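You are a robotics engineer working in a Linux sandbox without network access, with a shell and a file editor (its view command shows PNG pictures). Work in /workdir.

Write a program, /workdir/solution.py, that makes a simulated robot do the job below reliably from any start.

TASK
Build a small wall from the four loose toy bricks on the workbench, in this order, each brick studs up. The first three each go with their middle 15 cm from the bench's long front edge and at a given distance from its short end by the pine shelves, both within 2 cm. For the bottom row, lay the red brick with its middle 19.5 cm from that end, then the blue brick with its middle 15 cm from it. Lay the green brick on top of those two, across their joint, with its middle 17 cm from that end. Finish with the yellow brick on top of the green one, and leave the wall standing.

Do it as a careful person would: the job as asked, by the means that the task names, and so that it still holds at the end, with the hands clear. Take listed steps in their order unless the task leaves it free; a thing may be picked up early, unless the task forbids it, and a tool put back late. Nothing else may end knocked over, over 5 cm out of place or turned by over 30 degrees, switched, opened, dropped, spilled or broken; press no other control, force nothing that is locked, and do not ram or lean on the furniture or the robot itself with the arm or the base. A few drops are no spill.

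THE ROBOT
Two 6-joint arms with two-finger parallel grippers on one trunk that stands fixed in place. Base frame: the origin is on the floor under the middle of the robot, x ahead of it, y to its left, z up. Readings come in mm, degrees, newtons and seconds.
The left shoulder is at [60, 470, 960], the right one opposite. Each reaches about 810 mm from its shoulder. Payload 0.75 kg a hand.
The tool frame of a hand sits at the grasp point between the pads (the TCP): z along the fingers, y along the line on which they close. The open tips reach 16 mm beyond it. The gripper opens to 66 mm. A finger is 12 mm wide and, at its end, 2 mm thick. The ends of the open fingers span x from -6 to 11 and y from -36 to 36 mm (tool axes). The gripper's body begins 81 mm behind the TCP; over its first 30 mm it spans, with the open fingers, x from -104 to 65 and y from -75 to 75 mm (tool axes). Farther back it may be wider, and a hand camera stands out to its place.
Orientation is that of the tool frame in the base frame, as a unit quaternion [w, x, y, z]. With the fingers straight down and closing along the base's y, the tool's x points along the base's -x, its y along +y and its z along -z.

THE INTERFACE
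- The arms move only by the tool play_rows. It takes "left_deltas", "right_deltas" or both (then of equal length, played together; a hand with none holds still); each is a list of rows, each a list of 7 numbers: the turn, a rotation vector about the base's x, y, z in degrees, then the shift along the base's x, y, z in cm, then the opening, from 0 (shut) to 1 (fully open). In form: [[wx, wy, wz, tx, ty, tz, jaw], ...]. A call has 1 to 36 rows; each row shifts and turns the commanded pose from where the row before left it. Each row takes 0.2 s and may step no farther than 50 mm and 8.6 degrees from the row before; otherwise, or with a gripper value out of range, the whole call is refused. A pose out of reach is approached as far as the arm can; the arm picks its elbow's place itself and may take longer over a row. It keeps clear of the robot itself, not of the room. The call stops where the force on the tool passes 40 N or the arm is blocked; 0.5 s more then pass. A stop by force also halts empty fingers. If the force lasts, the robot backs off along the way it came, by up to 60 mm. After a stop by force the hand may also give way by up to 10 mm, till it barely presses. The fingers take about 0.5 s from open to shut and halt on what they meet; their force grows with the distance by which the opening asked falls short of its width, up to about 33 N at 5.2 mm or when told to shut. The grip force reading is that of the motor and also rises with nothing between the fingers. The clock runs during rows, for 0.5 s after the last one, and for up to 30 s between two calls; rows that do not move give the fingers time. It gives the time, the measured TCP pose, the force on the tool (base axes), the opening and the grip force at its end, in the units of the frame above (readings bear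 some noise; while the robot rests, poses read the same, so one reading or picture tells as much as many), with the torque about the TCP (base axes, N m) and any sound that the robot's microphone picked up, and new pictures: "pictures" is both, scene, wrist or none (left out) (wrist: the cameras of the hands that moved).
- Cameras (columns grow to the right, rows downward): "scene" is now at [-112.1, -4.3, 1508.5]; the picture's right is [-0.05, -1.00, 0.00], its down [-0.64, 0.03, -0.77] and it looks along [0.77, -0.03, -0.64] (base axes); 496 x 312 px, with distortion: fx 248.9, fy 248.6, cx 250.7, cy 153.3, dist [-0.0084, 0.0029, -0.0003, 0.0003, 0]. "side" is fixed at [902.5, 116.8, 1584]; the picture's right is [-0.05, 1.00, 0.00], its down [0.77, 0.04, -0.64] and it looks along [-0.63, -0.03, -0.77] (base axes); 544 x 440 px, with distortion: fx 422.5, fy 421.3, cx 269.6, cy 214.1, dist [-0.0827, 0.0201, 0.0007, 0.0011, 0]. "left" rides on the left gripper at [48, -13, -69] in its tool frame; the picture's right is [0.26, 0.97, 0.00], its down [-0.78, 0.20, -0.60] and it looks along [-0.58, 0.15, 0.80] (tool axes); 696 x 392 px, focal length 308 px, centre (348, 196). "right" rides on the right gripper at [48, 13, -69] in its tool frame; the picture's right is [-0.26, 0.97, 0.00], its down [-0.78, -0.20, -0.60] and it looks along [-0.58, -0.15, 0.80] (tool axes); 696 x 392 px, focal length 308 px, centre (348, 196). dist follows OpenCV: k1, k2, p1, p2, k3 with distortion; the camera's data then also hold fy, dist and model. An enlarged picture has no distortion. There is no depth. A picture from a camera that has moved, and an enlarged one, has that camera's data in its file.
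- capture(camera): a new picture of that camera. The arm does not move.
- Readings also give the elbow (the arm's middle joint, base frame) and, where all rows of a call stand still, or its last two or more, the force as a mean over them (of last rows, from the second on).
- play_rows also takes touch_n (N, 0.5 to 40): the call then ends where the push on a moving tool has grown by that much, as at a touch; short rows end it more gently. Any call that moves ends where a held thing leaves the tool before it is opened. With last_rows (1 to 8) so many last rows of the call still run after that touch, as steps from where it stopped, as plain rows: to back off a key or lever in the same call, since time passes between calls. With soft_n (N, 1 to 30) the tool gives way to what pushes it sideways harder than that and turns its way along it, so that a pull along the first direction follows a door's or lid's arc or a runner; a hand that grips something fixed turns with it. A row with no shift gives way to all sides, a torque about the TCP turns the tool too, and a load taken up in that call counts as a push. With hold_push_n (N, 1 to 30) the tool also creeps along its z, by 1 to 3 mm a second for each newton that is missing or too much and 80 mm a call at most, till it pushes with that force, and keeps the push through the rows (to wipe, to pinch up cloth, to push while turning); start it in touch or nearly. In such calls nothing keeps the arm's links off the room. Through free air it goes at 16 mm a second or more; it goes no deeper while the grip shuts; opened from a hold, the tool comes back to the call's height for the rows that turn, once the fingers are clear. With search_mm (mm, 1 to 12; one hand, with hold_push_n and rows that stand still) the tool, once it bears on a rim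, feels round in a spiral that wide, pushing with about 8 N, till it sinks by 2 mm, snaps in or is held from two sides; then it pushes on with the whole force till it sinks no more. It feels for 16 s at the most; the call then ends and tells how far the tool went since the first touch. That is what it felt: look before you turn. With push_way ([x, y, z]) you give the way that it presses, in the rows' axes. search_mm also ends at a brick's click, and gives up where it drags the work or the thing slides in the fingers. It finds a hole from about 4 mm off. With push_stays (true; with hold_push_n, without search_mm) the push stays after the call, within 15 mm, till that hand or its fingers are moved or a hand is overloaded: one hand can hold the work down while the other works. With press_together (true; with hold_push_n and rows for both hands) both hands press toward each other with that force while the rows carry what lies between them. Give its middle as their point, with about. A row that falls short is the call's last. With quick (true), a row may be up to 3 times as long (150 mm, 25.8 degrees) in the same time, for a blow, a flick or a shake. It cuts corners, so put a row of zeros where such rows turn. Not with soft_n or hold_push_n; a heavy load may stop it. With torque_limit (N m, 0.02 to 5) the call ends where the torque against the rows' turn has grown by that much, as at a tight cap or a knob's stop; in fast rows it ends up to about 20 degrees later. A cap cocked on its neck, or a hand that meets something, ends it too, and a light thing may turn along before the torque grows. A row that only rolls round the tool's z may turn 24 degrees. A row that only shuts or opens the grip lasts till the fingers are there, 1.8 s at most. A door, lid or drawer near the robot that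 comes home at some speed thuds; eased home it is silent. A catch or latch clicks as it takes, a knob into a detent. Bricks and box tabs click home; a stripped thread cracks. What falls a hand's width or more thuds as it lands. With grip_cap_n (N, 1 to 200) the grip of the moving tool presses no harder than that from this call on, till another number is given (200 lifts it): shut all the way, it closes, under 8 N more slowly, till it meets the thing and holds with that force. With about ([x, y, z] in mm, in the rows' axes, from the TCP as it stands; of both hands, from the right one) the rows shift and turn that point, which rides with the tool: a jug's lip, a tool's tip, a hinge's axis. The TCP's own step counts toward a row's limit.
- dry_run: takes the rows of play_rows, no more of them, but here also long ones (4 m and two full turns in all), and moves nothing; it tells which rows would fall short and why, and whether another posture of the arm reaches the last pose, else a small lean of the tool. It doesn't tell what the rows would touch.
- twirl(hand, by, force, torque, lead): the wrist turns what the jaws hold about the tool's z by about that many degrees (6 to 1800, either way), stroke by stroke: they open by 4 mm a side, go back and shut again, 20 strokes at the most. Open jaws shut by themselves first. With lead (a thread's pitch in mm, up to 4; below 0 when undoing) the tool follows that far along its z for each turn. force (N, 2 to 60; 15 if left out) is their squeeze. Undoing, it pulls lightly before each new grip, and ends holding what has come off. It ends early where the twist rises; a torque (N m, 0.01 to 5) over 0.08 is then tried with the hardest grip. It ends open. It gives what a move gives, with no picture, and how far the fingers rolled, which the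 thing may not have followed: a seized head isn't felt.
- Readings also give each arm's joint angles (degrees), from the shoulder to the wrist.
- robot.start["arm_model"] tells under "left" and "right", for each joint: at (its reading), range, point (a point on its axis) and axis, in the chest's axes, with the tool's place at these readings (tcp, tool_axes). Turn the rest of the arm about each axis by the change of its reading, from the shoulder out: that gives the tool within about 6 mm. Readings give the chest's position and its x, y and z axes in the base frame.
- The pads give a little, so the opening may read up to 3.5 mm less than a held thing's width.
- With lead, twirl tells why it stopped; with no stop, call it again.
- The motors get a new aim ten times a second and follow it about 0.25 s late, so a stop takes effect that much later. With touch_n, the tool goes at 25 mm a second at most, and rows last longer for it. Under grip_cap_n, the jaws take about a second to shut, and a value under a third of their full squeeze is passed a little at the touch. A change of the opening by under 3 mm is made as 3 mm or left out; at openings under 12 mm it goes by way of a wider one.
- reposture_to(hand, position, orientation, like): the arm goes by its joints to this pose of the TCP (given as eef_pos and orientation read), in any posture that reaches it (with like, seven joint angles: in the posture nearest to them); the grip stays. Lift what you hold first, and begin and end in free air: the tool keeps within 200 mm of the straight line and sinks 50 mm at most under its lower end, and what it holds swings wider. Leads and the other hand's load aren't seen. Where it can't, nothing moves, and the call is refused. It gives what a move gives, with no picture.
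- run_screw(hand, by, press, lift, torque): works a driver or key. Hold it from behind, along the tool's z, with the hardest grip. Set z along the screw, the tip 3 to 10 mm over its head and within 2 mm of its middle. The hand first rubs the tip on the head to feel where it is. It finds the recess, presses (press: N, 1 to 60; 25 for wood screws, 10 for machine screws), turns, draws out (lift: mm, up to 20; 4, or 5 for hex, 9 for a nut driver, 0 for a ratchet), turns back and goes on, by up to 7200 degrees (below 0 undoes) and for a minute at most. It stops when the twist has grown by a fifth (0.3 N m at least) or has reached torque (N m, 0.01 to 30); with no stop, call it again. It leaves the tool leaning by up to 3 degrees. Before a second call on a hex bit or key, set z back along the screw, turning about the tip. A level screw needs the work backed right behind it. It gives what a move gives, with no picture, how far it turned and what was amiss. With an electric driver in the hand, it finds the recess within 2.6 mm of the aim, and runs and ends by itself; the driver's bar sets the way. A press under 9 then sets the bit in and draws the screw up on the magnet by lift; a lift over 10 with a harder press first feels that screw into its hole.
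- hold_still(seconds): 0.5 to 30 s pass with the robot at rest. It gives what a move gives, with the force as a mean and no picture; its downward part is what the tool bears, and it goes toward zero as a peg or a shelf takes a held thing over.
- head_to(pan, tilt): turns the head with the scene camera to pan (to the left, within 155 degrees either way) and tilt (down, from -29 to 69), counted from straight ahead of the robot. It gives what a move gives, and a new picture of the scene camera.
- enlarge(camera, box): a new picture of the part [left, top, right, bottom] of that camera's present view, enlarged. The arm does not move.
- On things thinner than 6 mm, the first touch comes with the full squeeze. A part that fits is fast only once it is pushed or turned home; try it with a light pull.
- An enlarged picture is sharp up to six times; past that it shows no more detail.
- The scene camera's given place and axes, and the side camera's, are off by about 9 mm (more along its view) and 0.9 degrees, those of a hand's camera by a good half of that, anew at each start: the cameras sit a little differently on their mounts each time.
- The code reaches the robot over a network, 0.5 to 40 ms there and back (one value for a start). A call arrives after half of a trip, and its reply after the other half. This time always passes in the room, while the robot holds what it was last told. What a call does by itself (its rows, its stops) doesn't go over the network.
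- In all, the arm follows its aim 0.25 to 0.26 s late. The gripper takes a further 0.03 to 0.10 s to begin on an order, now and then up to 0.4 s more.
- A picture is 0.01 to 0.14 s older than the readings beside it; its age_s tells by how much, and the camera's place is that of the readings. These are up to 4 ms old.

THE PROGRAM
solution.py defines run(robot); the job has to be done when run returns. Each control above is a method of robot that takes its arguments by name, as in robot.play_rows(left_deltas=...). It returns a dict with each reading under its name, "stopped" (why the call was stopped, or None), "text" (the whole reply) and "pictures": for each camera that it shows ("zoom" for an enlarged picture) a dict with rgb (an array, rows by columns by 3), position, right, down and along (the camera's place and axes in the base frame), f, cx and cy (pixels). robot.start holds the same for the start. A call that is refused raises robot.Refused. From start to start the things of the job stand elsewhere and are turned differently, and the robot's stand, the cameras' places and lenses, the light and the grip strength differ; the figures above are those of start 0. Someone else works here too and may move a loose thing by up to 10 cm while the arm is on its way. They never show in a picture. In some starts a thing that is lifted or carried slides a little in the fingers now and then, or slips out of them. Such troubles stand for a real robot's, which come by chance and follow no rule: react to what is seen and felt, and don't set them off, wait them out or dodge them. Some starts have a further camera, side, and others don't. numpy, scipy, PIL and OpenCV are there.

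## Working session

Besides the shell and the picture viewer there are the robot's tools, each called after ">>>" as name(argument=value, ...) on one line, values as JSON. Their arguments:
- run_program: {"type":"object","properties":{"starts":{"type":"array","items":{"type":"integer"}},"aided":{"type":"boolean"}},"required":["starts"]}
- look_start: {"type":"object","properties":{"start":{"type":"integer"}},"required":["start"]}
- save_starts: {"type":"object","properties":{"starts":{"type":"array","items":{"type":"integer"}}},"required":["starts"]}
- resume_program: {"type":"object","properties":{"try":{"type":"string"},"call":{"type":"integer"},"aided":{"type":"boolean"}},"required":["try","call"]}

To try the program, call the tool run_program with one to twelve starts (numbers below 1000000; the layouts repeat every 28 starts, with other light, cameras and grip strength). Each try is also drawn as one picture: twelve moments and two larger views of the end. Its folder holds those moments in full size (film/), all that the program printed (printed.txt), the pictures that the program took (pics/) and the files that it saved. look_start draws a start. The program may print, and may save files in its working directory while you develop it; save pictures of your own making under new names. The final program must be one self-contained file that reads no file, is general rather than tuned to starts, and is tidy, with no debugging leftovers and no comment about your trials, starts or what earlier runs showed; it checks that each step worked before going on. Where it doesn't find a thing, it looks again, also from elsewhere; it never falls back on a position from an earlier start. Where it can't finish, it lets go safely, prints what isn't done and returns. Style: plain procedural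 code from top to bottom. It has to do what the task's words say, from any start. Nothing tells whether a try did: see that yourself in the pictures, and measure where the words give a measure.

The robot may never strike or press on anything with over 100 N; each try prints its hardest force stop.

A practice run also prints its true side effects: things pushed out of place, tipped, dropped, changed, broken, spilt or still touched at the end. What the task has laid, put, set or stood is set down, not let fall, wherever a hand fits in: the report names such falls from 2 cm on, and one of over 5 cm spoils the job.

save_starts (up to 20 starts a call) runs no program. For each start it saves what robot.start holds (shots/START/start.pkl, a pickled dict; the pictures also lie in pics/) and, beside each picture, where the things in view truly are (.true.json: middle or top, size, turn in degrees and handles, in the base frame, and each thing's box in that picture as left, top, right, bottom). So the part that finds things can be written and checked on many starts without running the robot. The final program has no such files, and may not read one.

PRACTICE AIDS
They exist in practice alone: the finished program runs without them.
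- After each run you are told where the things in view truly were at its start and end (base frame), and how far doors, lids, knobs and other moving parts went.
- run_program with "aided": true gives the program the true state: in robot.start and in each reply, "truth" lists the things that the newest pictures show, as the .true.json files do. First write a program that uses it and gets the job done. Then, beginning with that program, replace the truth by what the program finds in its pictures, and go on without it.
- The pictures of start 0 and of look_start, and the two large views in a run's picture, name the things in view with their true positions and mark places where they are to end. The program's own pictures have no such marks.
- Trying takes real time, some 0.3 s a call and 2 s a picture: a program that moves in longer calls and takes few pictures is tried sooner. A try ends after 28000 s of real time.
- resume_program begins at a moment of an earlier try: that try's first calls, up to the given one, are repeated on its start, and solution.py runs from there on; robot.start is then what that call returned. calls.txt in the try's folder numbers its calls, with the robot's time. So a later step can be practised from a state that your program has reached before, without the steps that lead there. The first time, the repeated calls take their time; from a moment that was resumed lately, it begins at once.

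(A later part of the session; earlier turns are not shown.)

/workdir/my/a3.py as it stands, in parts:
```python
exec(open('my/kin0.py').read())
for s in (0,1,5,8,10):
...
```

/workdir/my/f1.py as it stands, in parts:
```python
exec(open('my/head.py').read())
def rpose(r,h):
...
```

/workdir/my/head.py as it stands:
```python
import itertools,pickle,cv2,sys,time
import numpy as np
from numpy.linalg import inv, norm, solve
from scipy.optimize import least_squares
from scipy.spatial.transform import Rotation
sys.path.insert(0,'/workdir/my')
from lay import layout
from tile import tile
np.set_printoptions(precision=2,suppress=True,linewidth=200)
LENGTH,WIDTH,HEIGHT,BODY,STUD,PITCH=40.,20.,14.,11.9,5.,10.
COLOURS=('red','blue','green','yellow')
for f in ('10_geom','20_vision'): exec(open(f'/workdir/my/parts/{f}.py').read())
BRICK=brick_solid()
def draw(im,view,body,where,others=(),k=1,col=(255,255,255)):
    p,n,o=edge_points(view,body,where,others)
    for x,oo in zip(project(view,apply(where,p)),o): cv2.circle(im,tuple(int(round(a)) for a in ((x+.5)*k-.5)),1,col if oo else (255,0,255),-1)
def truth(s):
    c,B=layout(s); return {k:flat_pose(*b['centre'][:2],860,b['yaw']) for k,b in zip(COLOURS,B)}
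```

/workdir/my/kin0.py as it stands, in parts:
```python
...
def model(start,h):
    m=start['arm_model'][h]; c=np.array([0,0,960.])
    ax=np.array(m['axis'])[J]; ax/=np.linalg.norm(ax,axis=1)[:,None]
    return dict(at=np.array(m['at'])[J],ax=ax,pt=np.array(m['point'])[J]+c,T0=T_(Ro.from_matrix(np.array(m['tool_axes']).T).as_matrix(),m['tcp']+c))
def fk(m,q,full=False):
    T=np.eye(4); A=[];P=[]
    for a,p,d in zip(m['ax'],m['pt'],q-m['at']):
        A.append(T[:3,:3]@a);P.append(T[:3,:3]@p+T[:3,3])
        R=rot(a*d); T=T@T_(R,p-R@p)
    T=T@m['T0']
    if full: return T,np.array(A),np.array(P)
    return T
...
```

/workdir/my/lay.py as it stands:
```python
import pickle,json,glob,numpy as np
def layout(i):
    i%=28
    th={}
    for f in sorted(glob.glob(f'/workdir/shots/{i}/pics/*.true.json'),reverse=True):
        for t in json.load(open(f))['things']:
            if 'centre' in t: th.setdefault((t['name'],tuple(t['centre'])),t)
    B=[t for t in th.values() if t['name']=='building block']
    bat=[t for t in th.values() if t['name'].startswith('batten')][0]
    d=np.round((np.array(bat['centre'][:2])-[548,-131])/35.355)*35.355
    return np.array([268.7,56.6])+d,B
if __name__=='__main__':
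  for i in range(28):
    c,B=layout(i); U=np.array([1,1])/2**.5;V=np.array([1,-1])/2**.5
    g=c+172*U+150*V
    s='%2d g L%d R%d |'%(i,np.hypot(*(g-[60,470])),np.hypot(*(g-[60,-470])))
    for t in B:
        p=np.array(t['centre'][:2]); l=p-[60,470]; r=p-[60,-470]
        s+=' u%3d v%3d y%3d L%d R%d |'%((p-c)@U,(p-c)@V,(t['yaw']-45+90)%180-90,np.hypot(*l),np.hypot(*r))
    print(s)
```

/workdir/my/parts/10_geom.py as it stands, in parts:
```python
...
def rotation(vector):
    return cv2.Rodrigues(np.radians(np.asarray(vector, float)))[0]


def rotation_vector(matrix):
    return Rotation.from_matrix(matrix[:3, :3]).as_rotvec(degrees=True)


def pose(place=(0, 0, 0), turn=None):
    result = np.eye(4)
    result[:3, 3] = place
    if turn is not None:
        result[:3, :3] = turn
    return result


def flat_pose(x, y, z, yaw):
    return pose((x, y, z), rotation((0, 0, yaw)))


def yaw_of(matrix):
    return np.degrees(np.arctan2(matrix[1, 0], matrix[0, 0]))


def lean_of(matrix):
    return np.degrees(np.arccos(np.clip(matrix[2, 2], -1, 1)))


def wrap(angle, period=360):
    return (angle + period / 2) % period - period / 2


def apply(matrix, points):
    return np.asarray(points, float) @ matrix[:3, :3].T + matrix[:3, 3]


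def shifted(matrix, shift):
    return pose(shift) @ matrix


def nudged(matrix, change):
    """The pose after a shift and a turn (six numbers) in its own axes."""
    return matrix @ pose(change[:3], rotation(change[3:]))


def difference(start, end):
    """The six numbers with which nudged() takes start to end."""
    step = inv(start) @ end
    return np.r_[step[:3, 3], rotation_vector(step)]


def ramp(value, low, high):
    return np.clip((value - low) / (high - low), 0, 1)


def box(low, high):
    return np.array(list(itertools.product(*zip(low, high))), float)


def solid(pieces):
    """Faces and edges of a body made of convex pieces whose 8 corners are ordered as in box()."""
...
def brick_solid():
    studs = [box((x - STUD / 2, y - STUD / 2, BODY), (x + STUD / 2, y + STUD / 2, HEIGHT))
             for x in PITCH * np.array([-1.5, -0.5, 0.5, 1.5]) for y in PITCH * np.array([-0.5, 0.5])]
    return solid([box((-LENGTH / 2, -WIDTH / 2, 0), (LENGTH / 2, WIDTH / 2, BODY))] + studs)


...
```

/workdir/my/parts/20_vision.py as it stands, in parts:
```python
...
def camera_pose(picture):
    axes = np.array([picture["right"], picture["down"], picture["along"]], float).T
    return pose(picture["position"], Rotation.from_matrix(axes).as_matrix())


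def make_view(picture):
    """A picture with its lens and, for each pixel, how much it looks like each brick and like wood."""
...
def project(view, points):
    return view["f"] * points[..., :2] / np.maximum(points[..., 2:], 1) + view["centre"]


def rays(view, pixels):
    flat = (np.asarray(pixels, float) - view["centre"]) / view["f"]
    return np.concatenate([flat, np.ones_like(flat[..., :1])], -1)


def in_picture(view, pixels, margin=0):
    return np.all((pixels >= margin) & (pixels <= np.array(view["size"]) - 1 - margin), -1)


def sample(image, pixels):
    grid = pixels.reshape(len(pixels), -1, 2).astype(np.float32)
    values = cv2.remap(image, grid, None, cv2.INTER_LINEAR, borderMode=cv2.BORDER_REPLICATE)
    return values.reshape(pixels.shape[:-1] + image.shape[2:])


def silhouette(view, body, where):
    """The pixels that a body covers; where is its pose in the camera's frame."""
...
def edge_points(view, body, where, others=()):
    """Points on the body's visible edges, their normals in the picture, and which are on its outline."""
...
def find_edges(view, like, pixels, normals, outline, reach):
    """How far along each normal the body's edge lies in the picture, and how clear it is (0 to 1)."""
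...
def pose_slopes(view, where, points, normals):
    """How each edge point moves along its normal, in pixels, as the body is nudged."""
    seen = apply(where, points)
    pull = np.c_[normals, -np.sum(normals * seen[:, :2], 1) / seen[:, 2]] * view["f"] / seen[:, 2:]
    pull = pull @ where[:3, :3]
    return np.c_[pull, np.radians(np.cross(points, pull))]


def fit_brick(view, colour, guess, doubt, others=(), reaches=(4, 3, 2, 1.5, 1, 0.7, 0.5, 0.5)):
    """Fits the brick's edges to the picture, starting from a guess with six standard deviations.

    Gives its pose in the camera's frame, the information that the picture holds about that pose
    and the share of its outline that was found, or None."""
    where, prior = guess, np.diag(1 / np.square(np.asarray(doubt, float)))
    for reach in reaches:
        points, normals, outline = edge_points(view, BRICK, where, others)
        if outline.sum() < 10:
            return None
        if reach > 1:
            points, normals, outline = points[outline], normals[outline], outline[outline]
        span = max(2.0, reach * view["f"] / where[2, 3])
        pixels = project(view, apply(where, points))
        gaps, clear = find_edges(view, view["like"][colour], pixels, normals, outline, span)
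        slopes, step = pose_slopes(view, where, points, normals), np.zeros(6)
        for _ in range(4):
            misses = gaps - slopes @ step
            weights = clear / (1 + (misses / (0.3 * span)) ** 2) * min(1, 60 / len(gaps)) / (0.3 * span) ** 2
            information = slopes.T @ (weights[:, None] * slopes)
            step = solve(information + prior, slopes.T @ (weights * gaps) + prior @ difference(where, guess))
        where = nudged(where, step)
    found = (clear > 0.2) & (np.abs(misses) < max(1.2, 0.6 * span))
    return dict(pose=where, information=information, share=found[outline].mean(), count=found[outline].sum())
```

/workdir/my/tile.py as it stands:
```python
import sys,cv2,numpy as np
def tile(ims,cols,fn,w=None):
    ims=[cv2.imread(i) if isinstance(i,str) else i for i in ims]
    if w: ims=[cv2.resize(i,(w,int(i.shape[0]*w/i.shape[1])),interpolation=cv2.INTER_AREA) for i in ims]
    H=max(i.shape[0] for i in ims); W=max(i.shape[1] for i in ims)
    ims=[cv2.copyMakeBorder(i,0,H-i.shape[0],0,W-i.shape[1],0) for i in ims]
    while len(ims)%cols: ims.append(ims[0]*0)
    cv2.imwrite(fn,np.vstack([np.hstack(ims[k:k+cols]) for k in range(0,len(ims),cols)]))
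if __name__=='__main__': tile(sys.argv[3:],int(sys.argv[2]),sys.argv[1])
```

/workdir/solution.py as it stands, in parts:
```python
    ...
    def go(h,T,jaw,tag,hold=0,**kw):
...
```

View /workdir/my/t1.png

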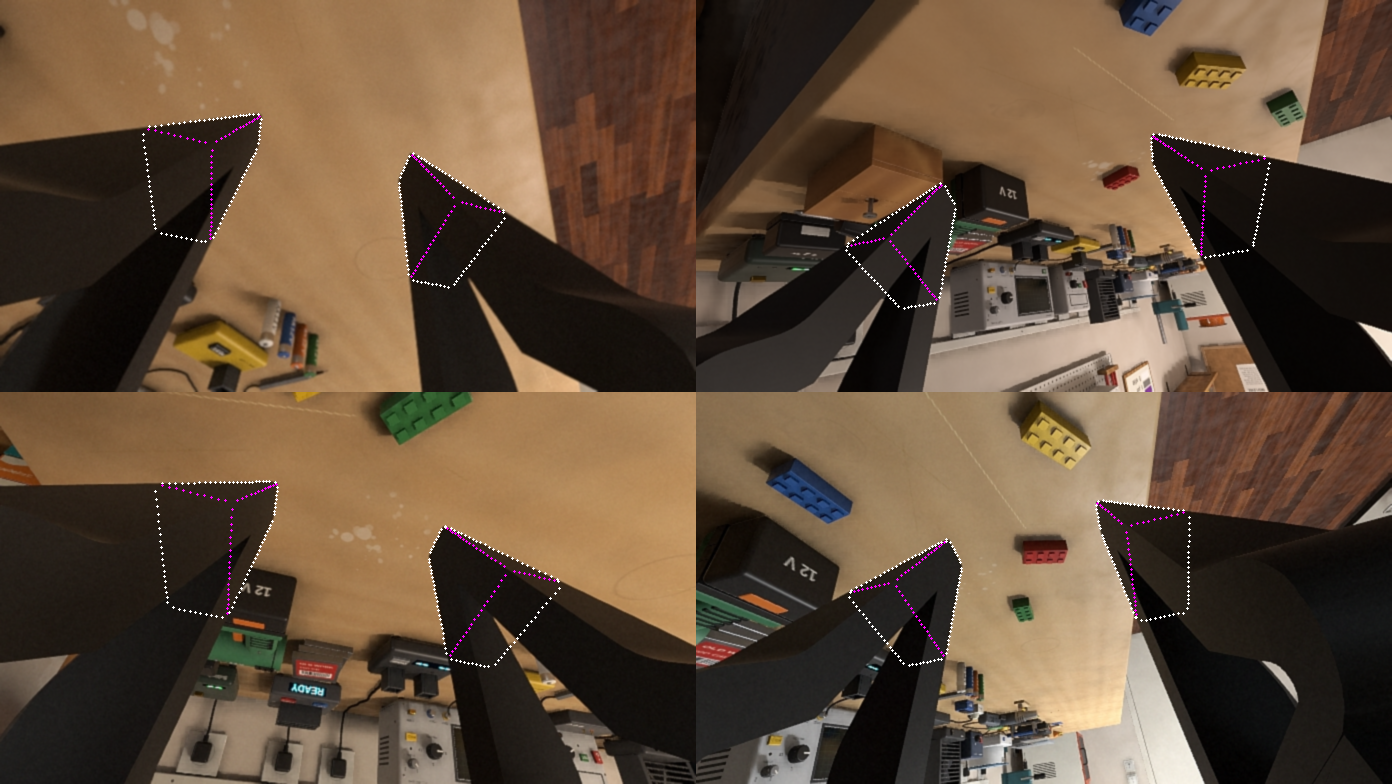

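```bash
cd /workdir; cat >> my/parts/10_geom.py <<'E'

def finger_pieces(opening, length, margin=0.0):
    """The last stretch of each wedge-shaped finger, in the tool frame."""
    return [[(x + dx * back, side * (opening / 2 + y + dy * back), TIP[2] - back)
             for x, dx in ((-1 - margin, -0.354), (9 + margin, 0.197))
             for y, dy in ((0, 0.095), (1.6 + margin, 0.445))
             for back in (length, -margin)] for side in (1, -1)]

E
cat >> my/parts/20_vision.py <<'E'

def search_brick(view, colour, guess, doubt, others=(), turns=(0,)):
    """Slides the brick's silhouette over the picture near the guess, then fits its edges there."""
    free = np.ones(view["size"][::-1], np.float32)
    for other, place in others:
        if norm(apply(place, other["corners"].mean((0, 1)))) < norm(apply(guess, MIDDLE)):
            free[silhouette(view, other, place) > 0] = 0
    middle = apply(guess, MIDDLE)
    if middle[2] < 30 or not in_picture(view, project(view, middle), -40):
        return None
    scale = view["f"] / middle[2]
    half, reach = int(36 * scale), int(3 * max(doubt[:3]) * scale) + 2
    corner = np.round(project(view, middle)) - half
    size = (2 * (half + reach),) * 2
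    cut = np.c_[np.eye(2), reach - corner]
    like, free = (cv2.warpAffine(image, cut, size) for image in (view["like"][colour] * free, free))
    window = dict(view, centre=view["centre"] - corner, size=(2 * half, 2 * half))
    best = (0.15, None, None)
    for turn in turns:
        turned = nudged(guess, (0, 0, 0, 0, 0, turn))
        inner = silhouette(window, BRICK, turned).astype(np.float32)
        wider = cv2.dilate(inner, np.ones((2 * int(4 * scale) + 1,) * 2, np.uint8))
        score = (cv2.matchTemplate(like, 3 * inner - wider, cv2.TM_CCORR)
                 - cv2.matchTemplate(free, inner, cv2.TM_CCORR)) / max(inner.sum(), 1)
        _, top, _, spot = cv2.minMaxLoc(score)
        if top > best[0]:
            best = (top, turned, project(view, middle) + np.array(spot) - reach)
    _, where, target = best
    if where is None:
        return None
    spread = np.diag(np.r_[np.square(doubt[:3]), 0, 0, 0])
    for _ in range(3):
        slopes = pose_slopes(view, where, np.array([MIDDLE, MIDDLE]), np.eye(2))
        miss = target - project(view, apply(where, MIDDLE))
        where = nudged(where, spread @ slopes.T @ solve(slopes @ spread @ slopes.T, miss))
    fit = fit_brick(view, colour, where, doubt, others)
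    return fit if fit and fit["share"] > 0.6 and fit["count"] >= 12 else None


def fit_fingers(shots, guess):
    """The tool's pose in its camera's frame, from views of the dark fingers at several openings."""
    def tips(view, opening, where):
        points, normals, outline = edge_points(view, solid(finger_pieces(opening, 30)), where)
        keep = outline & (points[:, 2] > TIP[2] - 26)
        return points[keep], normals[keep]

    darks = [ramp(view["value"] / np.percentile(view["value"], 75), 0.6, 0.4).astype(np.float32) for view, _ in shots]
    trials = np.array(list(itertools.product(np.arange(-18, 19, 1.5), repeat=3)))
    score = -1e-4 * np.sum(trials ** 2, 1)
    for (view, opening), dark in zip(shots, darks):
        points, normals = tips(view, opening, guess)
        pixels = project(view, apply(guess, points + trials[:, None]))
        dark = cv2.GaussianBlur(dark, (0, 0), 3)
        score += (sample(dark, pixels - 5 * normals) - sample(dark, pixels + 5 * normals)).mean(1)
    where = guess @ pose(trials[np.argmax(score)])
    prior = np.diag(1 / np.square([6, 6, 6, 0.3, 0.3, 0.3]))
    for span in (10, 7, 5, 3, 2, 2):
        information, pull, found = prior.copy(), prior @ difference(where, guess), []
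        for (view, opening), dark in zip(shots, darks):
            points, normals = tips(view, opening, where)
            pixels = project(view, apply(where, points))
            gaps, clear = find_edges(view, dark, pixels, normals, np.ones(len(points), bool), span)
            slopes = pose_slopes(view, where, points, normals)
            weights = 0.3 * clear / ((0.3 * span) ** 2 + gaps ** 2)
            information += slopes.T @ (weights[:, None] * slopes)
            pull += slopes.T @ (weights * gaps)
            found.extend((clear > 0.2) & (np.abs(gaps) < 1))
        where = nudged(where, solve(information, pull))
    return where if np.mean(found) > 0.6 else None

E
sed -i "s/^COLOURS=/TIP=np.array([4.,0,16]);MIDDLE=np.array([0,0,7.])\nCOLOURS=/" my/head.py
cat >> my/head.py <<'E'
def rpose(r,h):
    q=r[h+'_orientation']; return pose(r[h+'_eef_pos'],Rotation.from_quat([q[1],q[2],q[3],q[0]]).as_matrix())
E
cat > my/e1.py <<'E'
exec(open('my/head.py').read())
OBS={}
for fn,s in [('runs/004_start3/log.pkl',3)]+[(f'runs/006_start{s}/log.pkl',s) for s in (0,1,5,8,10)]:
    L=pickle.load(open(fn,'rb')); TB=truth(s)
    for H in('left','right'):
        E=[(t,r) for t,h,q,r in L if H in r['pictures']]
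        shots=[(make_view(r['pictures'][H]),r[H+'_gripper_width']) for t,r in E]
        X0=inv(camera_pose(E[0][1]['pictures'][H]))@rpose(E[0][1],H)
        X=fit_fingers([sh for sh,(t,r) in zip(shots,E) if t in('cal','view')][:4],X0)
        obs=[];miss=0
        for i,((t,r),(v,w)) in enumerate(zip(E,shots)):
            K=rpose(r,H)@inv(X)
            for c in COLOURS:
                f=search_brick(v,c,inv(K)@TB[c],[10,10,10,4,4,4],[(solid(finger_pieces(w,66,.5)),X)])
                if f: obs.append((i,t,np.array(r[H+'_joint angles'])[[0,1,3,4,5,6]],rpose(r,H),c,f))
        print(s,H,difference(X0,X),len(E),len(obs))
        OBS[s,H]=(L[0][3]['arm_model'],X,obs)
pickle.dump(OBS,open('my/obs.pkl','wb'))
E
time python3 my/e1.py
cat > my/e2.py <<'E'
exec(open('my/kin0.py').read());exec(open('my/head.py').read())
OBS=pickle.load(open('my/obs.pkl','rb'))
for (s,H),(am,X,obs) in OBS.items():
    obs=[o for o in obs if o[5]['share']>0.8 and o[5]['count']>25]
    if len(obs)<9: continue
    m=model({'arm_model':am},H); TB=truth(s)
    pre=[(fk(m,o[2],True),np.linalg.cholesky(inv(inv(o[5]['information']+1e-6*np.eye(6))+np.diag([.3,.3,.3,.3,.3,.3])**2)).T) for o in obs]
    def res(z,raw=False):
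        R=[]
        for (i,t,q,T,c,f),((F,A,P),W) in zip(obs,pre):
            g=np.array([np.cross(F[:3,3]-100*F[:3,2]-P[j],[0,0,-1])@A[j] for j in range(6)])/[1,500,300,100,100,1]
            Tt=nudged(fk(m,q+z[:6]+z[6:12]*g)@inv(F)@T,z[12:18])
            k=COLOURS.index(c); b=z[18+3*k:21+3*k]
            d=difference(f['pose'],X@inv(Tt)@nudged(TB[c],[b[0],b[1],0,0,0,b[2]]))
            R.append(d if raw else W@d)
        return np.array(R)
    print(s,H,len(obs),'raw',res(np.zeros(30),True).std(0))
    for name,sig in (('joint',[3]*6+[1e-3]*6+[1,1,1,.3,.3,.3]),('sag  ',[3]*6+[1e-3,2,2,2,2,1e-3]+[1,1,1,.3,.3,.3]),('tool ',[1e-3]*12+[10]*3+[4]*3),('all  ',[1]*6+[1e-3,1,1,1,1,1e-3]+[6]*3+[4]*3)):
        sig=np.array(sig+[.35]*12)
        z=least_squares(lambda z:np.r_[res(z*sig).ravel(),z],np.zeros(30),loss='soft_l1',max_nfev=12).x*sig
        print('  ',name,'chi %.2f'%res(z).std(),*[z[a:a+6].round(1) for a in (0,6,12) if sig[a+1]>.01 and(a<12 or sig[a]>1)])
E
time python3 my/e2.py
```

```text
3 left [ 3.44 -1.69 -5.27  0.01 -0.18 -0.39] 32 61
3 right [-7.29 -0.09 -2.51  0.19  0.08 -0.07] 9 18
0 left [ 2.64 -5.   -4.06 -0.31 -0.05  0.65] 12 21
0 right [-9.24 -4.16  0.53  0.2   0.14 -0.14] 10 26
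1 left [11.23 -0.35 -6.14 -0.13 -0.13  0.14] 12 24
1 right [ 3.97 -4.8  -5.27  0.24  0.03  0.16] 6 13
5 left [-6.81  5.47  3.09 -0.08 -0.14 -0.19] 10 27
5 right [ 2.97 -4.06  0.55  0.31 -0.06 -0.2 ] 8 19
8 left [ 0.58 -1.85  5.04 -0.01  0.42  0.09] 8 20
8 right [ 2.21 -1.69 -8.26  0.32 -0.   -0.22] 6 16
10 left [-0.42  3.93 -3.17  0.37 -0.02 -0.36] 8 20
10 right [-5.97 -1.28  0.98  0.27  0.13 -0.3 ] 8 18
3 left 45 raw [6.   4.48 3.11 1.97 1.11 0.45]
   joint chi 1.02 [ 0.4 -0.7  0.4  0.2 -1.3  4.3]
   sag   chi 1.00 [ 0.3 -1.4  1.2  0.2 -1.4  4.3] [-0.   0.7 -0.5  0.4  0.   0. ]
   tool  chi 3.49 [-2.2 -2.6 -4.3  0.5 -0.5 -3.5]
   all   chi 1.02 [ 0.3 -0.6  0.5  0.3 -1.2  0.2] [-0.   0.2 -0.1  0.1 -0.4  0. ] [ 0.7 -0.5 -2.2 -0.  -0.2 -4.1]
3 right 11 raw [4.68 6.06 1.75 0.67 1.12 1.14]
   joint chi 1.43 [ 0.7 -0.4  0.2 -0.4 -1.9 -0.3]
   sag   chi 1.36 [ 0.6 -1.  -0.  -0.4 -1.8 -0.5] [-0.   0.6  0.3 -0.1 -0.7  0. ]
   tool  chi 8.03 [ 0.3 10.4 -8.4  0.4 -1.8 -1.3]
   all   chi 1.73 [ 0.4  0.1 -0.4 -0.2 -0.9 -0. ] [-0.   0.1 -0.4  0.3 -0.3 -0. ] [ 1.6  0.6 -0.3 -0.2 -0.2 -0.7]
0 left 17 raw [2.55 3.2  2.09 1.   1.25 0.71]
   joint chi 1.56 [ 0.7 -0.3  0.2 -1.3 -0.9  2. ]
   sag   chi 1.35 [ 0.5 -0.2 -0.1 -0.9 -1.1  1.6] [ 0.  -0.1  0.4  0.8  0.4 -0. ]
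   tool  chi 1.69 [-1.5 -4.3 -2.4 -1.2 -1.2 -1. ]
   all   chi 0.99 [ 0.4  0.3 -0.2 -0.9 -0.8  0.1] [-0.  -0.4  0.4  1.  -0.4 -0. ] [ 0.2 -2.  -2.2 -0.3 -0.4 -1.4]
0 right 17 raw [4.84 6.73 4.   1.84 1.36 0.5 ]
   joint chi 1.67 [ 1.  -0.2  0.2 -1.2 -1.6  0.2]
   sag   chi 1.26 [ 1.1 -0.5  0.4 -1.3 -2.6  0.2] [ 0.  -0.3  0.8 -1.1  0.3 -0. ]
   tool  chi 2.37 [-3.6  8.3 -2.5  0.9 -2.1 -1.5]
   all   chi 1.20 [ 0.8  0.  -0.5 -0.6 -1.  -0. ] [-0.   0.2 -0.1 -0.1  0.7  0. ] [ 0.4  1.6 -1.2  0.8 -0.9 -0.2]
1 left 21 raw [8.8  9.12 3.19 2.12 2.12 0.6 ]
   joint chi 1.24 [-0.3  0.6 -0.8 -1.3  2.2  2.3]
   sag   chi 1.38 [-0.2  2.6 -3.2 -1.5  3.   2.2] [ 0.  -1.4  1.4 -0.  -0.6  0. ]
   tool  chi 8.60 [ 3.1  4.7  2.  -1.6  1.4 -2.6]
   all   chi 1.50 [-0.2  1.1 -1.1 -1.5  2.   0.1] [ 0.  -0.4  0.3 -0.1 -0.2 -0. ] [-2.2 -0.6 -0.9 -0.2  0.5 -2.2]
1 right 10 raw [10.14  4.61  3.81  0.56  1.03  0.58]
   joint chi 1.16 [ 0.4 -0.6  0.4  0.8 -1.6 -2.3]
   sag   chi 0.79 [ 0.1 -0.1  0.9  1.3 -2.  -3.1] [ 0.  -0.8 -0.   0.4  0.3  0. ]
   tool  chi 3.28 [-0.8  7.9 -5.  -1.4 -2.5 -2.4]
   all   chi 0.71 [-0.1  0.1  0.3  1.5 -1.6 -0.2] [-0.  -0.5 -0.2 -0.2 -0.4  0. ] [ 2.5  1.2 -2.2 -0.1  0.  -3.1]
5 left 17 raw [2.54 3.03 4.02 1.76 2.06 0.38]
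   joint chi 0.92 [-1.2 -0.3  0.3  3.1  0.1 -1.1]
   sag   chi 0.94 [-1.2 -0.4  0.4  3.1  0.3 -1.1] [ 0.   0.1 -0.2  0.1  0.2  0. ]
   tool  chi 3.36 [-0.8  4.  -2.7  2.6  0.4 -1.5]
   all   chi 0.90 [-1.1 -0.1  0.7  2.9 -0.  -0.1] [-0.  -0.1 -0.2 -0.1 -0.2  0. ] [-0.7  1.1 -2.3  0.3  0.2  0.8]
5 right 13 raw [3.87 4.4  3.86 1.33 0.76 0.98]
   joint chi 1.36 [-0.9 -0.7  0.6  3.  -0.5 -3.1]
   sag   chi 1.43 [-0.7 -0.2  0.3  2.5 -0.4 -2.5] [-0.  -0.3  0.   0.4 -0.1 -0. ]
   tool  chi 6.64 [-1.6 -0.6 -5.  -2.7  0.1 -1.3]
   all   chi 1.62 [-0.3 -0.1  0.   1.7 -0.5 -0.1] [ 0.  -0.4 -0.1  0.1 -0.3 -0. ] [ 4.1 -2.3  2.1 -0.7  0.3 -2. ]
8 left 15 raw [4.8  4.07 6.94 2.1  0.8  0.78]
   joint chi 1.30 [ 1.2 -0.3  0.4 -2.5 -1.2 -0.9]
   sag   chi 0.98 [ 1.1 -0.7  0.1 -2.3 -1.1 -1.2] [ 0.   0.4  0.4  0.1 -0.1 -0. ]
   tool  chi 2.12 [-1.5 -3.6 -0.7 -1.9 -1.2  3.3]
   all   chi 1.25 [ 0.4  0.1 -0.3 -1.3 -0.  -0.1] [ 0.   0.3 -0.1  0.   0.2 -0. ] [-0.9 -3.5 -1.7 -1.1 -1.3  2.2]
10 left 16 raw [3.23 5.6  2.5  2.84 2.18 0.48]
   joint chi 0.96 [ 2.3  0.3 -0.3 -5.7 -0.9  0.8]
   sag   chi 1.06 [ 2.3  0.3 -0.2 -5.7 -0.7  0.7] [ 0.   0.1 -0.3  0.5 -0.  -0. ]
   tool  chi 4.72 [-4.7 -8.9 -0.3 -4.9 -0.6  3.1]
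   all   chi 1.02 [ 1.8  0.3  0.3 -5.2 -1.  -0. ] [ 0.   0.1 -0.6  0.3 -0.2 -0. ] [-0.1 -3.6 -2.5 -0.4  0.3 -0.1]
10 right 17 raw [5.48 3.03 1.91 0.91 0.81 0.54]
   joint chi 0.68 [-0.6 -0.5  0.7  2.1 -0.9 -2.3]
   sag   chi 0.86 [-0.6 -1.2  0.7  2.2 -1.2 -2.4] [ 0.   0.2  0.6  0.1 -0.3  0. ]
   tool  chi 2.87 [-1.3 -1.2 -3.4 -2.5  0.  -1.7]
   all   chi 1.09 [-0.3  0.   0.2  2.2 -0.5 -0.1] [-0.  -0.2  0.1  0.1 -0.4 -0. ] [ 0.2 -3.7 -2.  -0.  -0.6 -2. ]
real	0m15.911s
user	0m15.651s
sys	0m0.946s

real	1m29.422s
user	1m29.532s
sys	0m0.064s
```

```bash
cd /workdir; sed -i "s/TIP=np.array(\[4.,0,16\])/TIP=np.array([4.,0,14])/" my/head.py; cat > my/s1.py <<'E'
exec(open('my/kin0.py').read());exec(open('my/head.py').read())
L=pickle.load(open('runs/004_start3/log.pkl','rb')); m=model(L[0][3],'left'); TB=truth(3)
fs=[]
for (t,h,q,r),c in zip([e for e in L if e[0]=='brick'],COLOURS):
    p=r['pictures']['zoom']; K=camera_pose(p); f=search_brick(make_view(p),c,inv(K)@TB[c],[12,12,12,1,1,2]); fs.append(f); print(c,f['share'],norm(f['pose'][:3,3])/norm((inv(K)@TB[c])[:3,3]))
x=least_squares(lambda x:np.r_[np.concatenate([np.linalg.cholesky(f['information']).T@difference(f['pose'],inv(nudged(K,x))@TB[c])*.2 for f,c in zip(fs,COLOURS)]),x/[5,5,7,.5,.5,.5]],np.zeros(6)).x; print(x)
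ims=[]
for i,e in enumerate(L):
    if e[0]!='shapez': continue
    r=L[i-1][3]; T=fk(m,np.array(r['left_joint angles'])[J]+[.4,-.7,.4,.2,-1.3,4.3]); p=e[3]['pictures']['zoom']; v=make_view(p)
    W=inv(nudged(camera_pose(p),x))@T; k=3
    im=cv2.resize((255*(p['rgb'][:,:,::-1]/255)**.6).astype(np.uint8),None,fx=k,fy=k,interpolation=cv2.INTER_CUBIC)
    S=solid(finger_pieces(r['left_gripper_width'],60)+[box((-20,-75,-100),(24,75,-56)),box((42,-27,-88),(66,-3,-62)),box((-104,-24,-135),(-30,24,-90)),box((-25,-25,-165),(25,25,-100))])
    for a,b in S['ends']:
        u=((project(v,apply(W,[a,b]))+.5)*k).astype(int); cv2.line(im,tuple(u[0]),tuple(u[1]),(0,255,255),1)
    ims.append(im[100:760,420:1140])
tile([ims[0],ims[2]],2,'my/t1.png')
E
python3 my/s1.py
```

```text
red 1.0 1.003836411276752Traceback (most recent call last):
  File "/workdir/my/s1.py", line 5, in <module>
    p=r['pictures']['zoom']; K=camera_pose(p); f=search_brick(make_view(p),c,inv(K)@TB[c],[12,12,12,1,1,2]); fs.append(f); print(c,f['share'],norm(f['pose'][:3,3])/norm((inv(K)@TB[c])[:3,3]))
                                                                                                                                   ~^^^^^^^^^
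TypeError: 'NoneType' object is not subscriptable
```

View /workdir/my/t1.png

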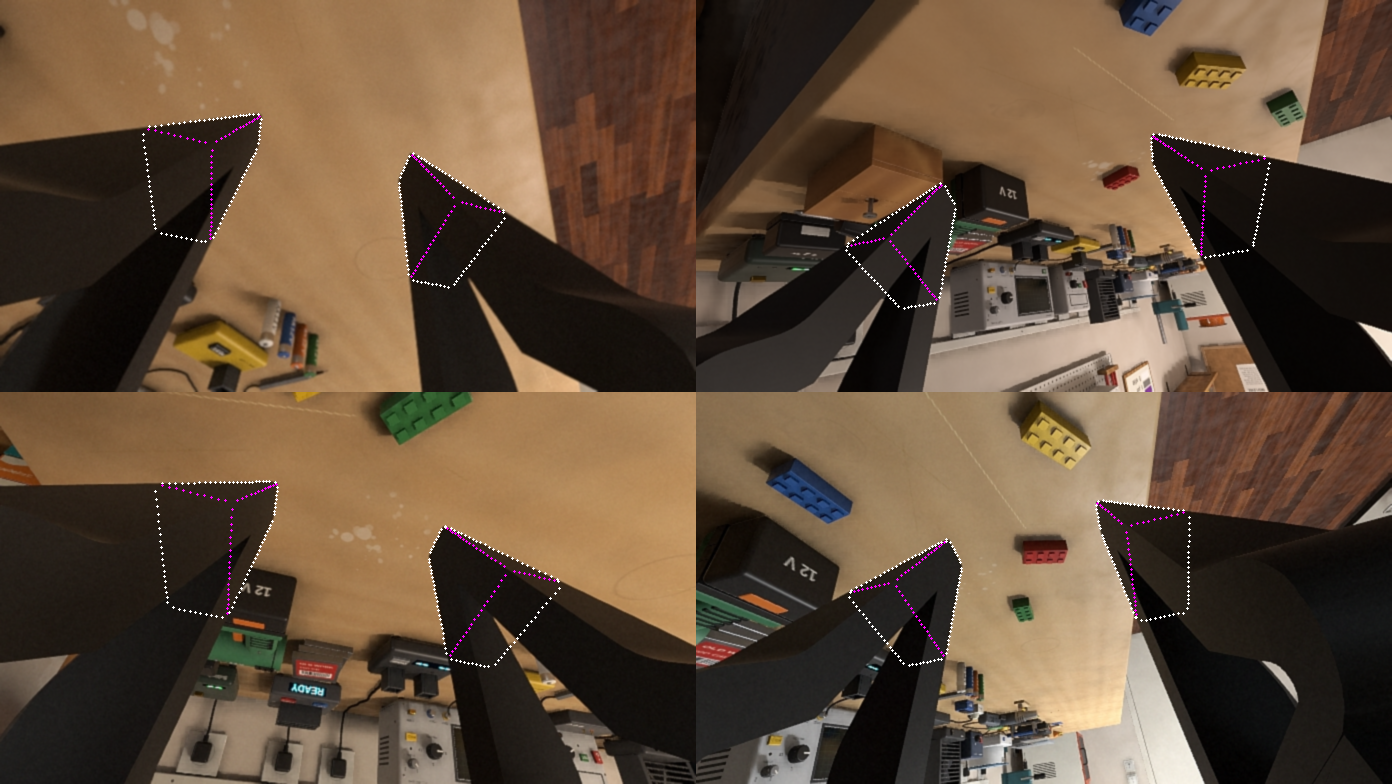

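```bash
cd /workdir; python3 - <<'E'
s=open('my/s1.py').read()
s=s.replace("zip([e for e in L if e[0]=='brick'],COLOURS)","itertools.product([e for e in L if e[0]=='brick'],COLOURS)")
s=s.replace("[12,12,12,1,1,2]); fs.append(f); print(","[15,15,15,1,1,2])\n    if f: fs.append((f,c)); print(difference(inv(K)@TB[c],f['pose']),").replace("zip(fs,COLOURS)","fs")
open('my/s1.py','w').write(s)
E
rm my/t1.png; python3 my/s1.py
```

```text
[ 3.36 10.24  3.85 -0.55 -0.65  0.83] red 1.0 1.0043612899082481
[-4.94 -1.82  6.09  0.38 -0.36  1.  ] green 1.0 0.9975351145046859
[-5.02  3.91  5.55  0.38 -0.4   0.8 ] yellow 0.984375 0.9990998865106183
[ 5.79 12.21  1.17 -0.24 -0.39  0.87] red 1.0 1.0086246934077006
[-6.12 -0.66  4.57  0.57 -0.54  0.86] green 1.0 1.0000183178850308
[-4.87  3.86  5.6   0.31 -0.4   0.88] yellow 0.9682539682539683 0.9989876268940419
[ 4.01  4.33  6.1  -0.46 -0.48  1.17] blue 0.6724137931034483 0.9981240335398217
[-6.24 -0.65  4.59  0.56 -0.49  0.86] green 1.0 1.0000877960245818
[-5.01  4.03  5.47  0.28 -0.41  0.89] yellow 0.9841269841269841 0.9992527356590117
[ 1.23  4.6   3.69 -0.27  0.23  0.99]
```

View /workdir/my/t1.png

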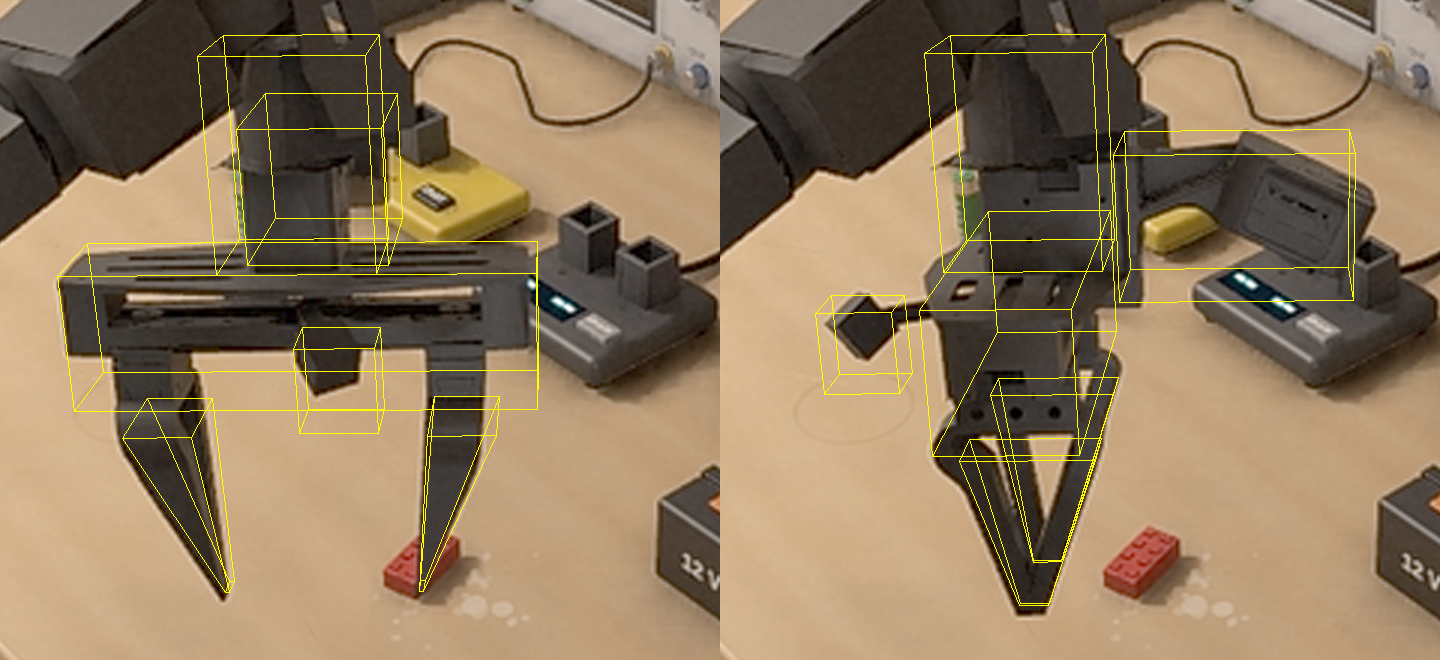

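```bash
cd /workdir; cat > my/parts/00_head.py <<'E'
"""Builds a small wall from four toy bricks on the workbench.

The head camera finds the bench's corner, the bricks and the clutter. One Kalman filter holds
their places together with the errors of the head and of the arms' joints, and every picture
refines it. The main loop looks at what lies where, plans one move of one brick (to the wall,
out of the way, or to a spot where it can be gripped better), makes it, and looks again.
"""
import itertools

import cv2
import numpy as np
from numpy.linalg import inv, norm, solve
from scipy.spatial.transform import Rotation

# The task: order, distances from the bench's short end and front edge, and row of each brick.
COLOURS = ("red", "blue", "green", "yellow")
FROM_END = dict(red=195.0, blue=150.0, green=170.0, yellow=170.0)
FROM_FRONT = 150.0
ROW = dict(red=0, blue=0, green=1, yellow=2)
JOINT = 8.0  # room for a fingertip between the two bottom bricks

# A brick's frame lies in the middle of its underside, x along it and z toward the studs.
LENGTH, WIDTH, HEIGHT, BODY, STUD, PITCH = 40.0, 20.0, 14.0, 11.9, 5.0, 10.0
MIDDLE = np.array([0, 0, HEIGHT / 2])

USUAL_BENCH_HEIGHT = 850.0  # a first guess only; the height is measured
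CLUTTER_HEIGHT = 55.0
TIP = np.array([4.0, 0.0, 14.0])  # the point between the fingertips, in the tool frame
FULL_OPENING = 66.0
# Where friction and weight leave each joint, relative to its command, after moving up or down.
JOINT_LAG = np.array([[-0.13, 0.4, -0.05, -0.12, -0.2, -0.17], [0.12, 2.7, 0.8, 0.12, 0.3, 0.17]])

# The filter's state: joint and tool errors of each arm, the head camera's error,
# the bench's corner (x, y, z, yaw), and each brick's offset from where it was last put or found.
SIZES = dict(left=12, right=12, head=6, bench=4, red=6, blue=6, green=6, yellow=6)
SLOT = dict(zip(SIZES, np.split(np.arange(sum(SIZES.values())), np.cumsum(list(SIZES.values())))))

E
cat >> my/parts/10_geom.py <<'E'

BRICK = brick_solid()

E
cat > my/parts/30_state.py <<'E'

# ---------------------------------------------------------------- the arms' kinematics

def make_arm(start, hand):
    model = start["arm_model"][hand]
    chest = pose(start["chest position"], np.array(start["chest axes"]).T)
    moving = [k for k, (low, high) in enumerate(model["range"]) if high > low]
    axes = np.array(model["axis"])[moving] @ chest[:3, :3].T
    points = apply(chest, np.array(model["point"])[moving])
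    tool = chest @ pose(model["tcp"], Rotation.from_matrix(np.array(model["tool_axes"]).T).as_matrix())
    at = np.array(model["at"])[moving]
    return dict(hand=hand, moving=moving, axes=axes / norm(axes, axis=1, keepdims=True), points=points,
                tool=tool, at=at, joints=at, aim=at, lag=JOINT_LAG.copy(), shoulder=points[1],
                links=norm(np.diff([points[1], points[2], points[4], tool[:3, 3]], axis=0), axis=1),
                mount=inv(camera_pose(start["pictures"][hand])) @ tool, calibrated=False, parked=False,
                opening=FULL_OPENING, width=start[hand + "_gripper_width"], force=np.zeros(3), held=None, grip=None)


def forward(arm, joints):
    """The tool's pose at these joint angles, and its shift and turn per degree of each joint."""
    chain, axes, points = np.eye(4), [], []
    for axis, point, angle in zip(arm["axes"], arm["points"], joints - arm["at"]):
        axes.append(chain[:3, :3] @ axis)
        points.append(apply(chain, point))
        turn = rotation(axis * angle)
        chain = chain @ pose(point - turn @ point, turn)
    tool = chain @ arm["tool"]
    return tool, np.vstack([np.radians(np.cross(axes, tool[:3, 3] - points)).T, np.transpose(axes)])


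def pose_error(tool, target):
    return np.r_[target[:3, 3] - tool[:3, 3], rotation_vector(target[:3, :3] @ tool[:3, :3].T)]


def inverse(arm, target, joints):
    """The joint angles near the given ones that put the tool at the target, or None."""
    for _ in range(80):
        tool, slopes = forward(arm, joints)
        error = pose_error(tool, target)
        if norm(error) < 0.01:
            return joints
        step = solve(slopes.T @ slopes + 1e-3 * np.eye(6), slopes.T @ error)
        joints = joints + step * min(1, 8 / np.abs(step).max())
    return None


# ---------------------------------------------------------------- what is where

def make_world(robot):
    doubts = np.zeros(sum(SIZES.values()))
    doubts[SLOT["left"]] = doubts[SLOT["right"]] = (1.5, 0.7, 0.8, 3, 2, 3, 1, 1, 1, 0.3, 0.3, 0.3)
    doubts[SLOT["head"]] = (5, 5, 8, 0.6, 0.6, 0.7)
    doubts[SLOT["bench"]] = (200, 200, 50, 20)
    state = np.zeros(len(doubts))
    state[SLOT["bench"][2]] = USUAL_BENCH_HEIGHT
    return dict(robot=robot, arms=[make_arm(robot.start, hand) for hand in ("left", "right")],
                state=state, spread=np.diag(doubts ** 2), bricks={}, side=None, clutter=None,
                scene=robot.start["pictures"]["scene"])


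def bench_pose(state):
    """The bench's frame: origin at the corner of its top, x along the front edge, z up."""
    return flat_pose(*state[SLOT["bench"]])


def bench_height(world):
    return world["state"][SLOT["bench"][2]]


def brick_pose(world, colour, state=None):
    state = world["state"] if state is None else state
    offset, anchor = state[SLOT[colour]], world["bricks"][colour]
    return pose(anchor[:3, 3] + offset[:3] + (0, 0, state[SLOT["bench"][2]]), rotation(offset[3:]) @ anchor[:3, :3])


def tool_pose(arm, state):
    errors = state[SLOT[arm["hand"]]]
    return nudged(forward(arm, arm["joints"] + errors[:6])[0], errors[6:])


def joints_for(world, arm, target, near):
    """The joint readings at which the tool truly is at the target, or None."""
    errors = world["state"][SLOT[arm["hand"]]]
    joints = inverse(arm, target @ inv(nudged(np.eye(4), errors[6:])), near + errors[:6])
    return None if joints is None else joints - errors[:6]


def set_brick(world, colour, where, doubts):
    """Forgets what was known of a brick and starts again from this pose."""
    world["bricks"][colour] = shifted(where, (0, 0, -bench_height(world)))
    slot = SLOT[colour]
    world["state"][slot] = world["spread"][slot] = world["spread"][:, slot] = 0
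    world["spread"][slot, slot] = np.square(doubts)


def linearise(misfit, state, parts):
    miss = misfit(state)
    slopes = np.zeros((len(miss), len(state)))
    for k in np.concatenate([SLOT[part] for part in parts]):
        slopes[:, k] = (misfit(state + 0.01 * (np.arange(len(state)) == k)) - miss) / 0.01
    return miss, slopes


def correct(world, misfit, noise, parts):
    """One iterated Kalman update that drives misfit(state) to zero; refused if too surprising."""
    before, spread = world["state"], world["spread"]
    state = before
    for _ in range(3):
        miss, slopes = linearise(misfit, state, parts)
        news = slopes @ (state - before) - miss
        weight = inv(slopes @ spread @ slopes.T + noise)
        gain = spread @ slopes.T @ weight
        state = before + gain @ news
    debug("    surprise", parts, round(news @ weight @ news, 1), news.round(1), level=2)
    if news @ weight @ news > 45:
        return False
    keep = np.eye(len(state)) - gain @ slopes
    world["state"], world["spread"] = state, keep @ spread @ keep.T + gain @ noise @ gain.T
    return True


def view_pose(view, state):
    """Where the camera of a view truly is."""
    if view["arm"] is None:
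        return nudged(view["read"], state[SLOT["head"]])
    return tool_pose(view["arm"], state) @ inv(view["arm"]["mount"])


def view_parts(view):
    return ["head" if view["arm"] is None else view["arm"]["hand"], "bench"]


def on_plane(view, state, pixels, height=0.0):
    """Where the rays through these pixels meet a level plane this high over the bench."""
    camera = view_pose(view, state)
    ways = rays(view, pixels) @ camera[:3, :3].T
    drop = state[SLOT["bench"][2]] + height - camera[2, 3]
    return camera[:3, 3] + ways * drop / np.minimum(ways[..., 2:], -0.02)


def blockers(world, view, colour):
    """What may hide a part of this brick, with poses in the camera's frame."""
    back, arm = inv(view_pose(view, world["state"])), view["arm"]
    others = [(BRICK, back @ brick_pose(world, other)) for other in world["bricks"] if other != colour]
    if arm is not None:
        others.append((solid(finger_pieces(arm["width"] - 1, 66, 0.7)), arm["mount"]))
        if arm["held"] not in (None, colour):
            others.append((BRICK, arm["mount"] @ arm["grip"]))
    return others


def brick_misfit(world, view, colour, seen):
    return lambda state: difference(seen, inv(view_pose(view, state)) @ brick_pose(world, colour, state))


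def take_in(world, view, colour, fit):
    """Feeds a fitted brick into the filter."""
    ray = inv(fit["pose"])[:3, 3]
    noise = inv(fit["information"] + 1e-4 * np.eye(6)) + np.diag(np.square([0.25 + 6e-4 * norm(ray)] * 3 + [0.5] * 3))
    noise[:3, :3] += np.outer(ray, ray) * (0.004 + 0.025 * norm(ray) / view["f"]) ** 2
    return correct(world, brick_misfit(world, view, colour, fit["pose"]), noise, view_parts(view) + [colour])


def sight_brick(world, view, colour):
    """Looks for a brick where it is thought to be; tells whether it is there."""
    guess = inv(view_pose(view, world["state"])) @ brick_pose(world, colour)
    _, slopes = linearise(brick_misfit(world, view, colour, guess), world["state"], view_parts(view) + [colour])
    doubt = np.sqrt(np.diag(slopes @ world["spread"] @ slopes.T)).clip(max=15) + (2.5, 2.5, 1.5, 1.5, 1.5, 3)
    fit = search_brick(view, colour, guess, doubt, blockers(world, view, colour))
    debug_fit(world, view, colour, fit)
    return fit is not None and take_in(world, view, colour, fit)

E
cat > my/parts/40_survey.py <<'E'

# ---------------------------------------------------------------- looking with the head

def turn_head(world, target):
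    way = np.asarray(target, float) - world["scene"]["position"]
    pan, tilt = np.degrees([np.arctan2(way[1], way[0]), np.arctan2(-way[2], norm(way[:2]))])
    reply = world["robot"].head_to(pan=float(pan), tilt=float(np.clip(tilt, 0, 68)))
    world["scene"] = reply["pictures"]["scene"]


def head_view(world, target, focal_length):
    """An enlarged picture from the head around a point."""
    scene = world["scene"]
    size = np.array(scene["rgb"].shape[1::-1], float)
    half = size / 2 / np.clip(focal_length / scene["f"], 1.1, 6)
    seen = apply(inv(nudged(camera_pose(scene), world["state"][SLOT["head"]])), target)
    middle = np.clip(scene["f"] * seen[:2] / seen[2] + (scene["cx"], scene["cy"]), half, size - half)
    picture = world["robot"].enlarge(camera="scene", box=np.r_[middle - half, middle + half].tolist())["pictures"]["zoom"]
    return dict(make_view(picture), arm=None, read=camera_pose(picture))


def bare_top(view):
    """The largest patch of brightly lit wood."""
    wood = view["like"]["wood"] > 0.5
    if not wood.any():
        return wood
    bright = wood & (view["value"] > 0.68 * np.percentile(view["value"][wood], 70))
    bright = cv2.morphologyEx(bright.astype(np.uint8), cv2.MORPH_OPEN, np.ones((5, 5), np.uint8))
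    count, labels, stats, _ = cv2.connectedComponentsWithStats(bright)
    return labels == 1 + (np.argmax(stats[1:, cv2.CC_STAT_AREA]) if count > 1 else 0)


def rough_corner(world, view):
    """The corner of the bench top that points at the robot, and the directions of its two edges."""
    outlines, _ = cv2.findContours(bare_top(view).astype(np.uint8), cv2.RETR_EXTERNAL, cv2.CHAIN_APPROX_NONE)
    if not outlines:
        return None
    pixels = max(outlines, key=len)[:, 0]
    eye = view_pose(view, world["state"])[:2, 3]
    points = on_plane(view, world["state"], pixels[in_picture(view, pixels, 3)])[:, :2] - eye
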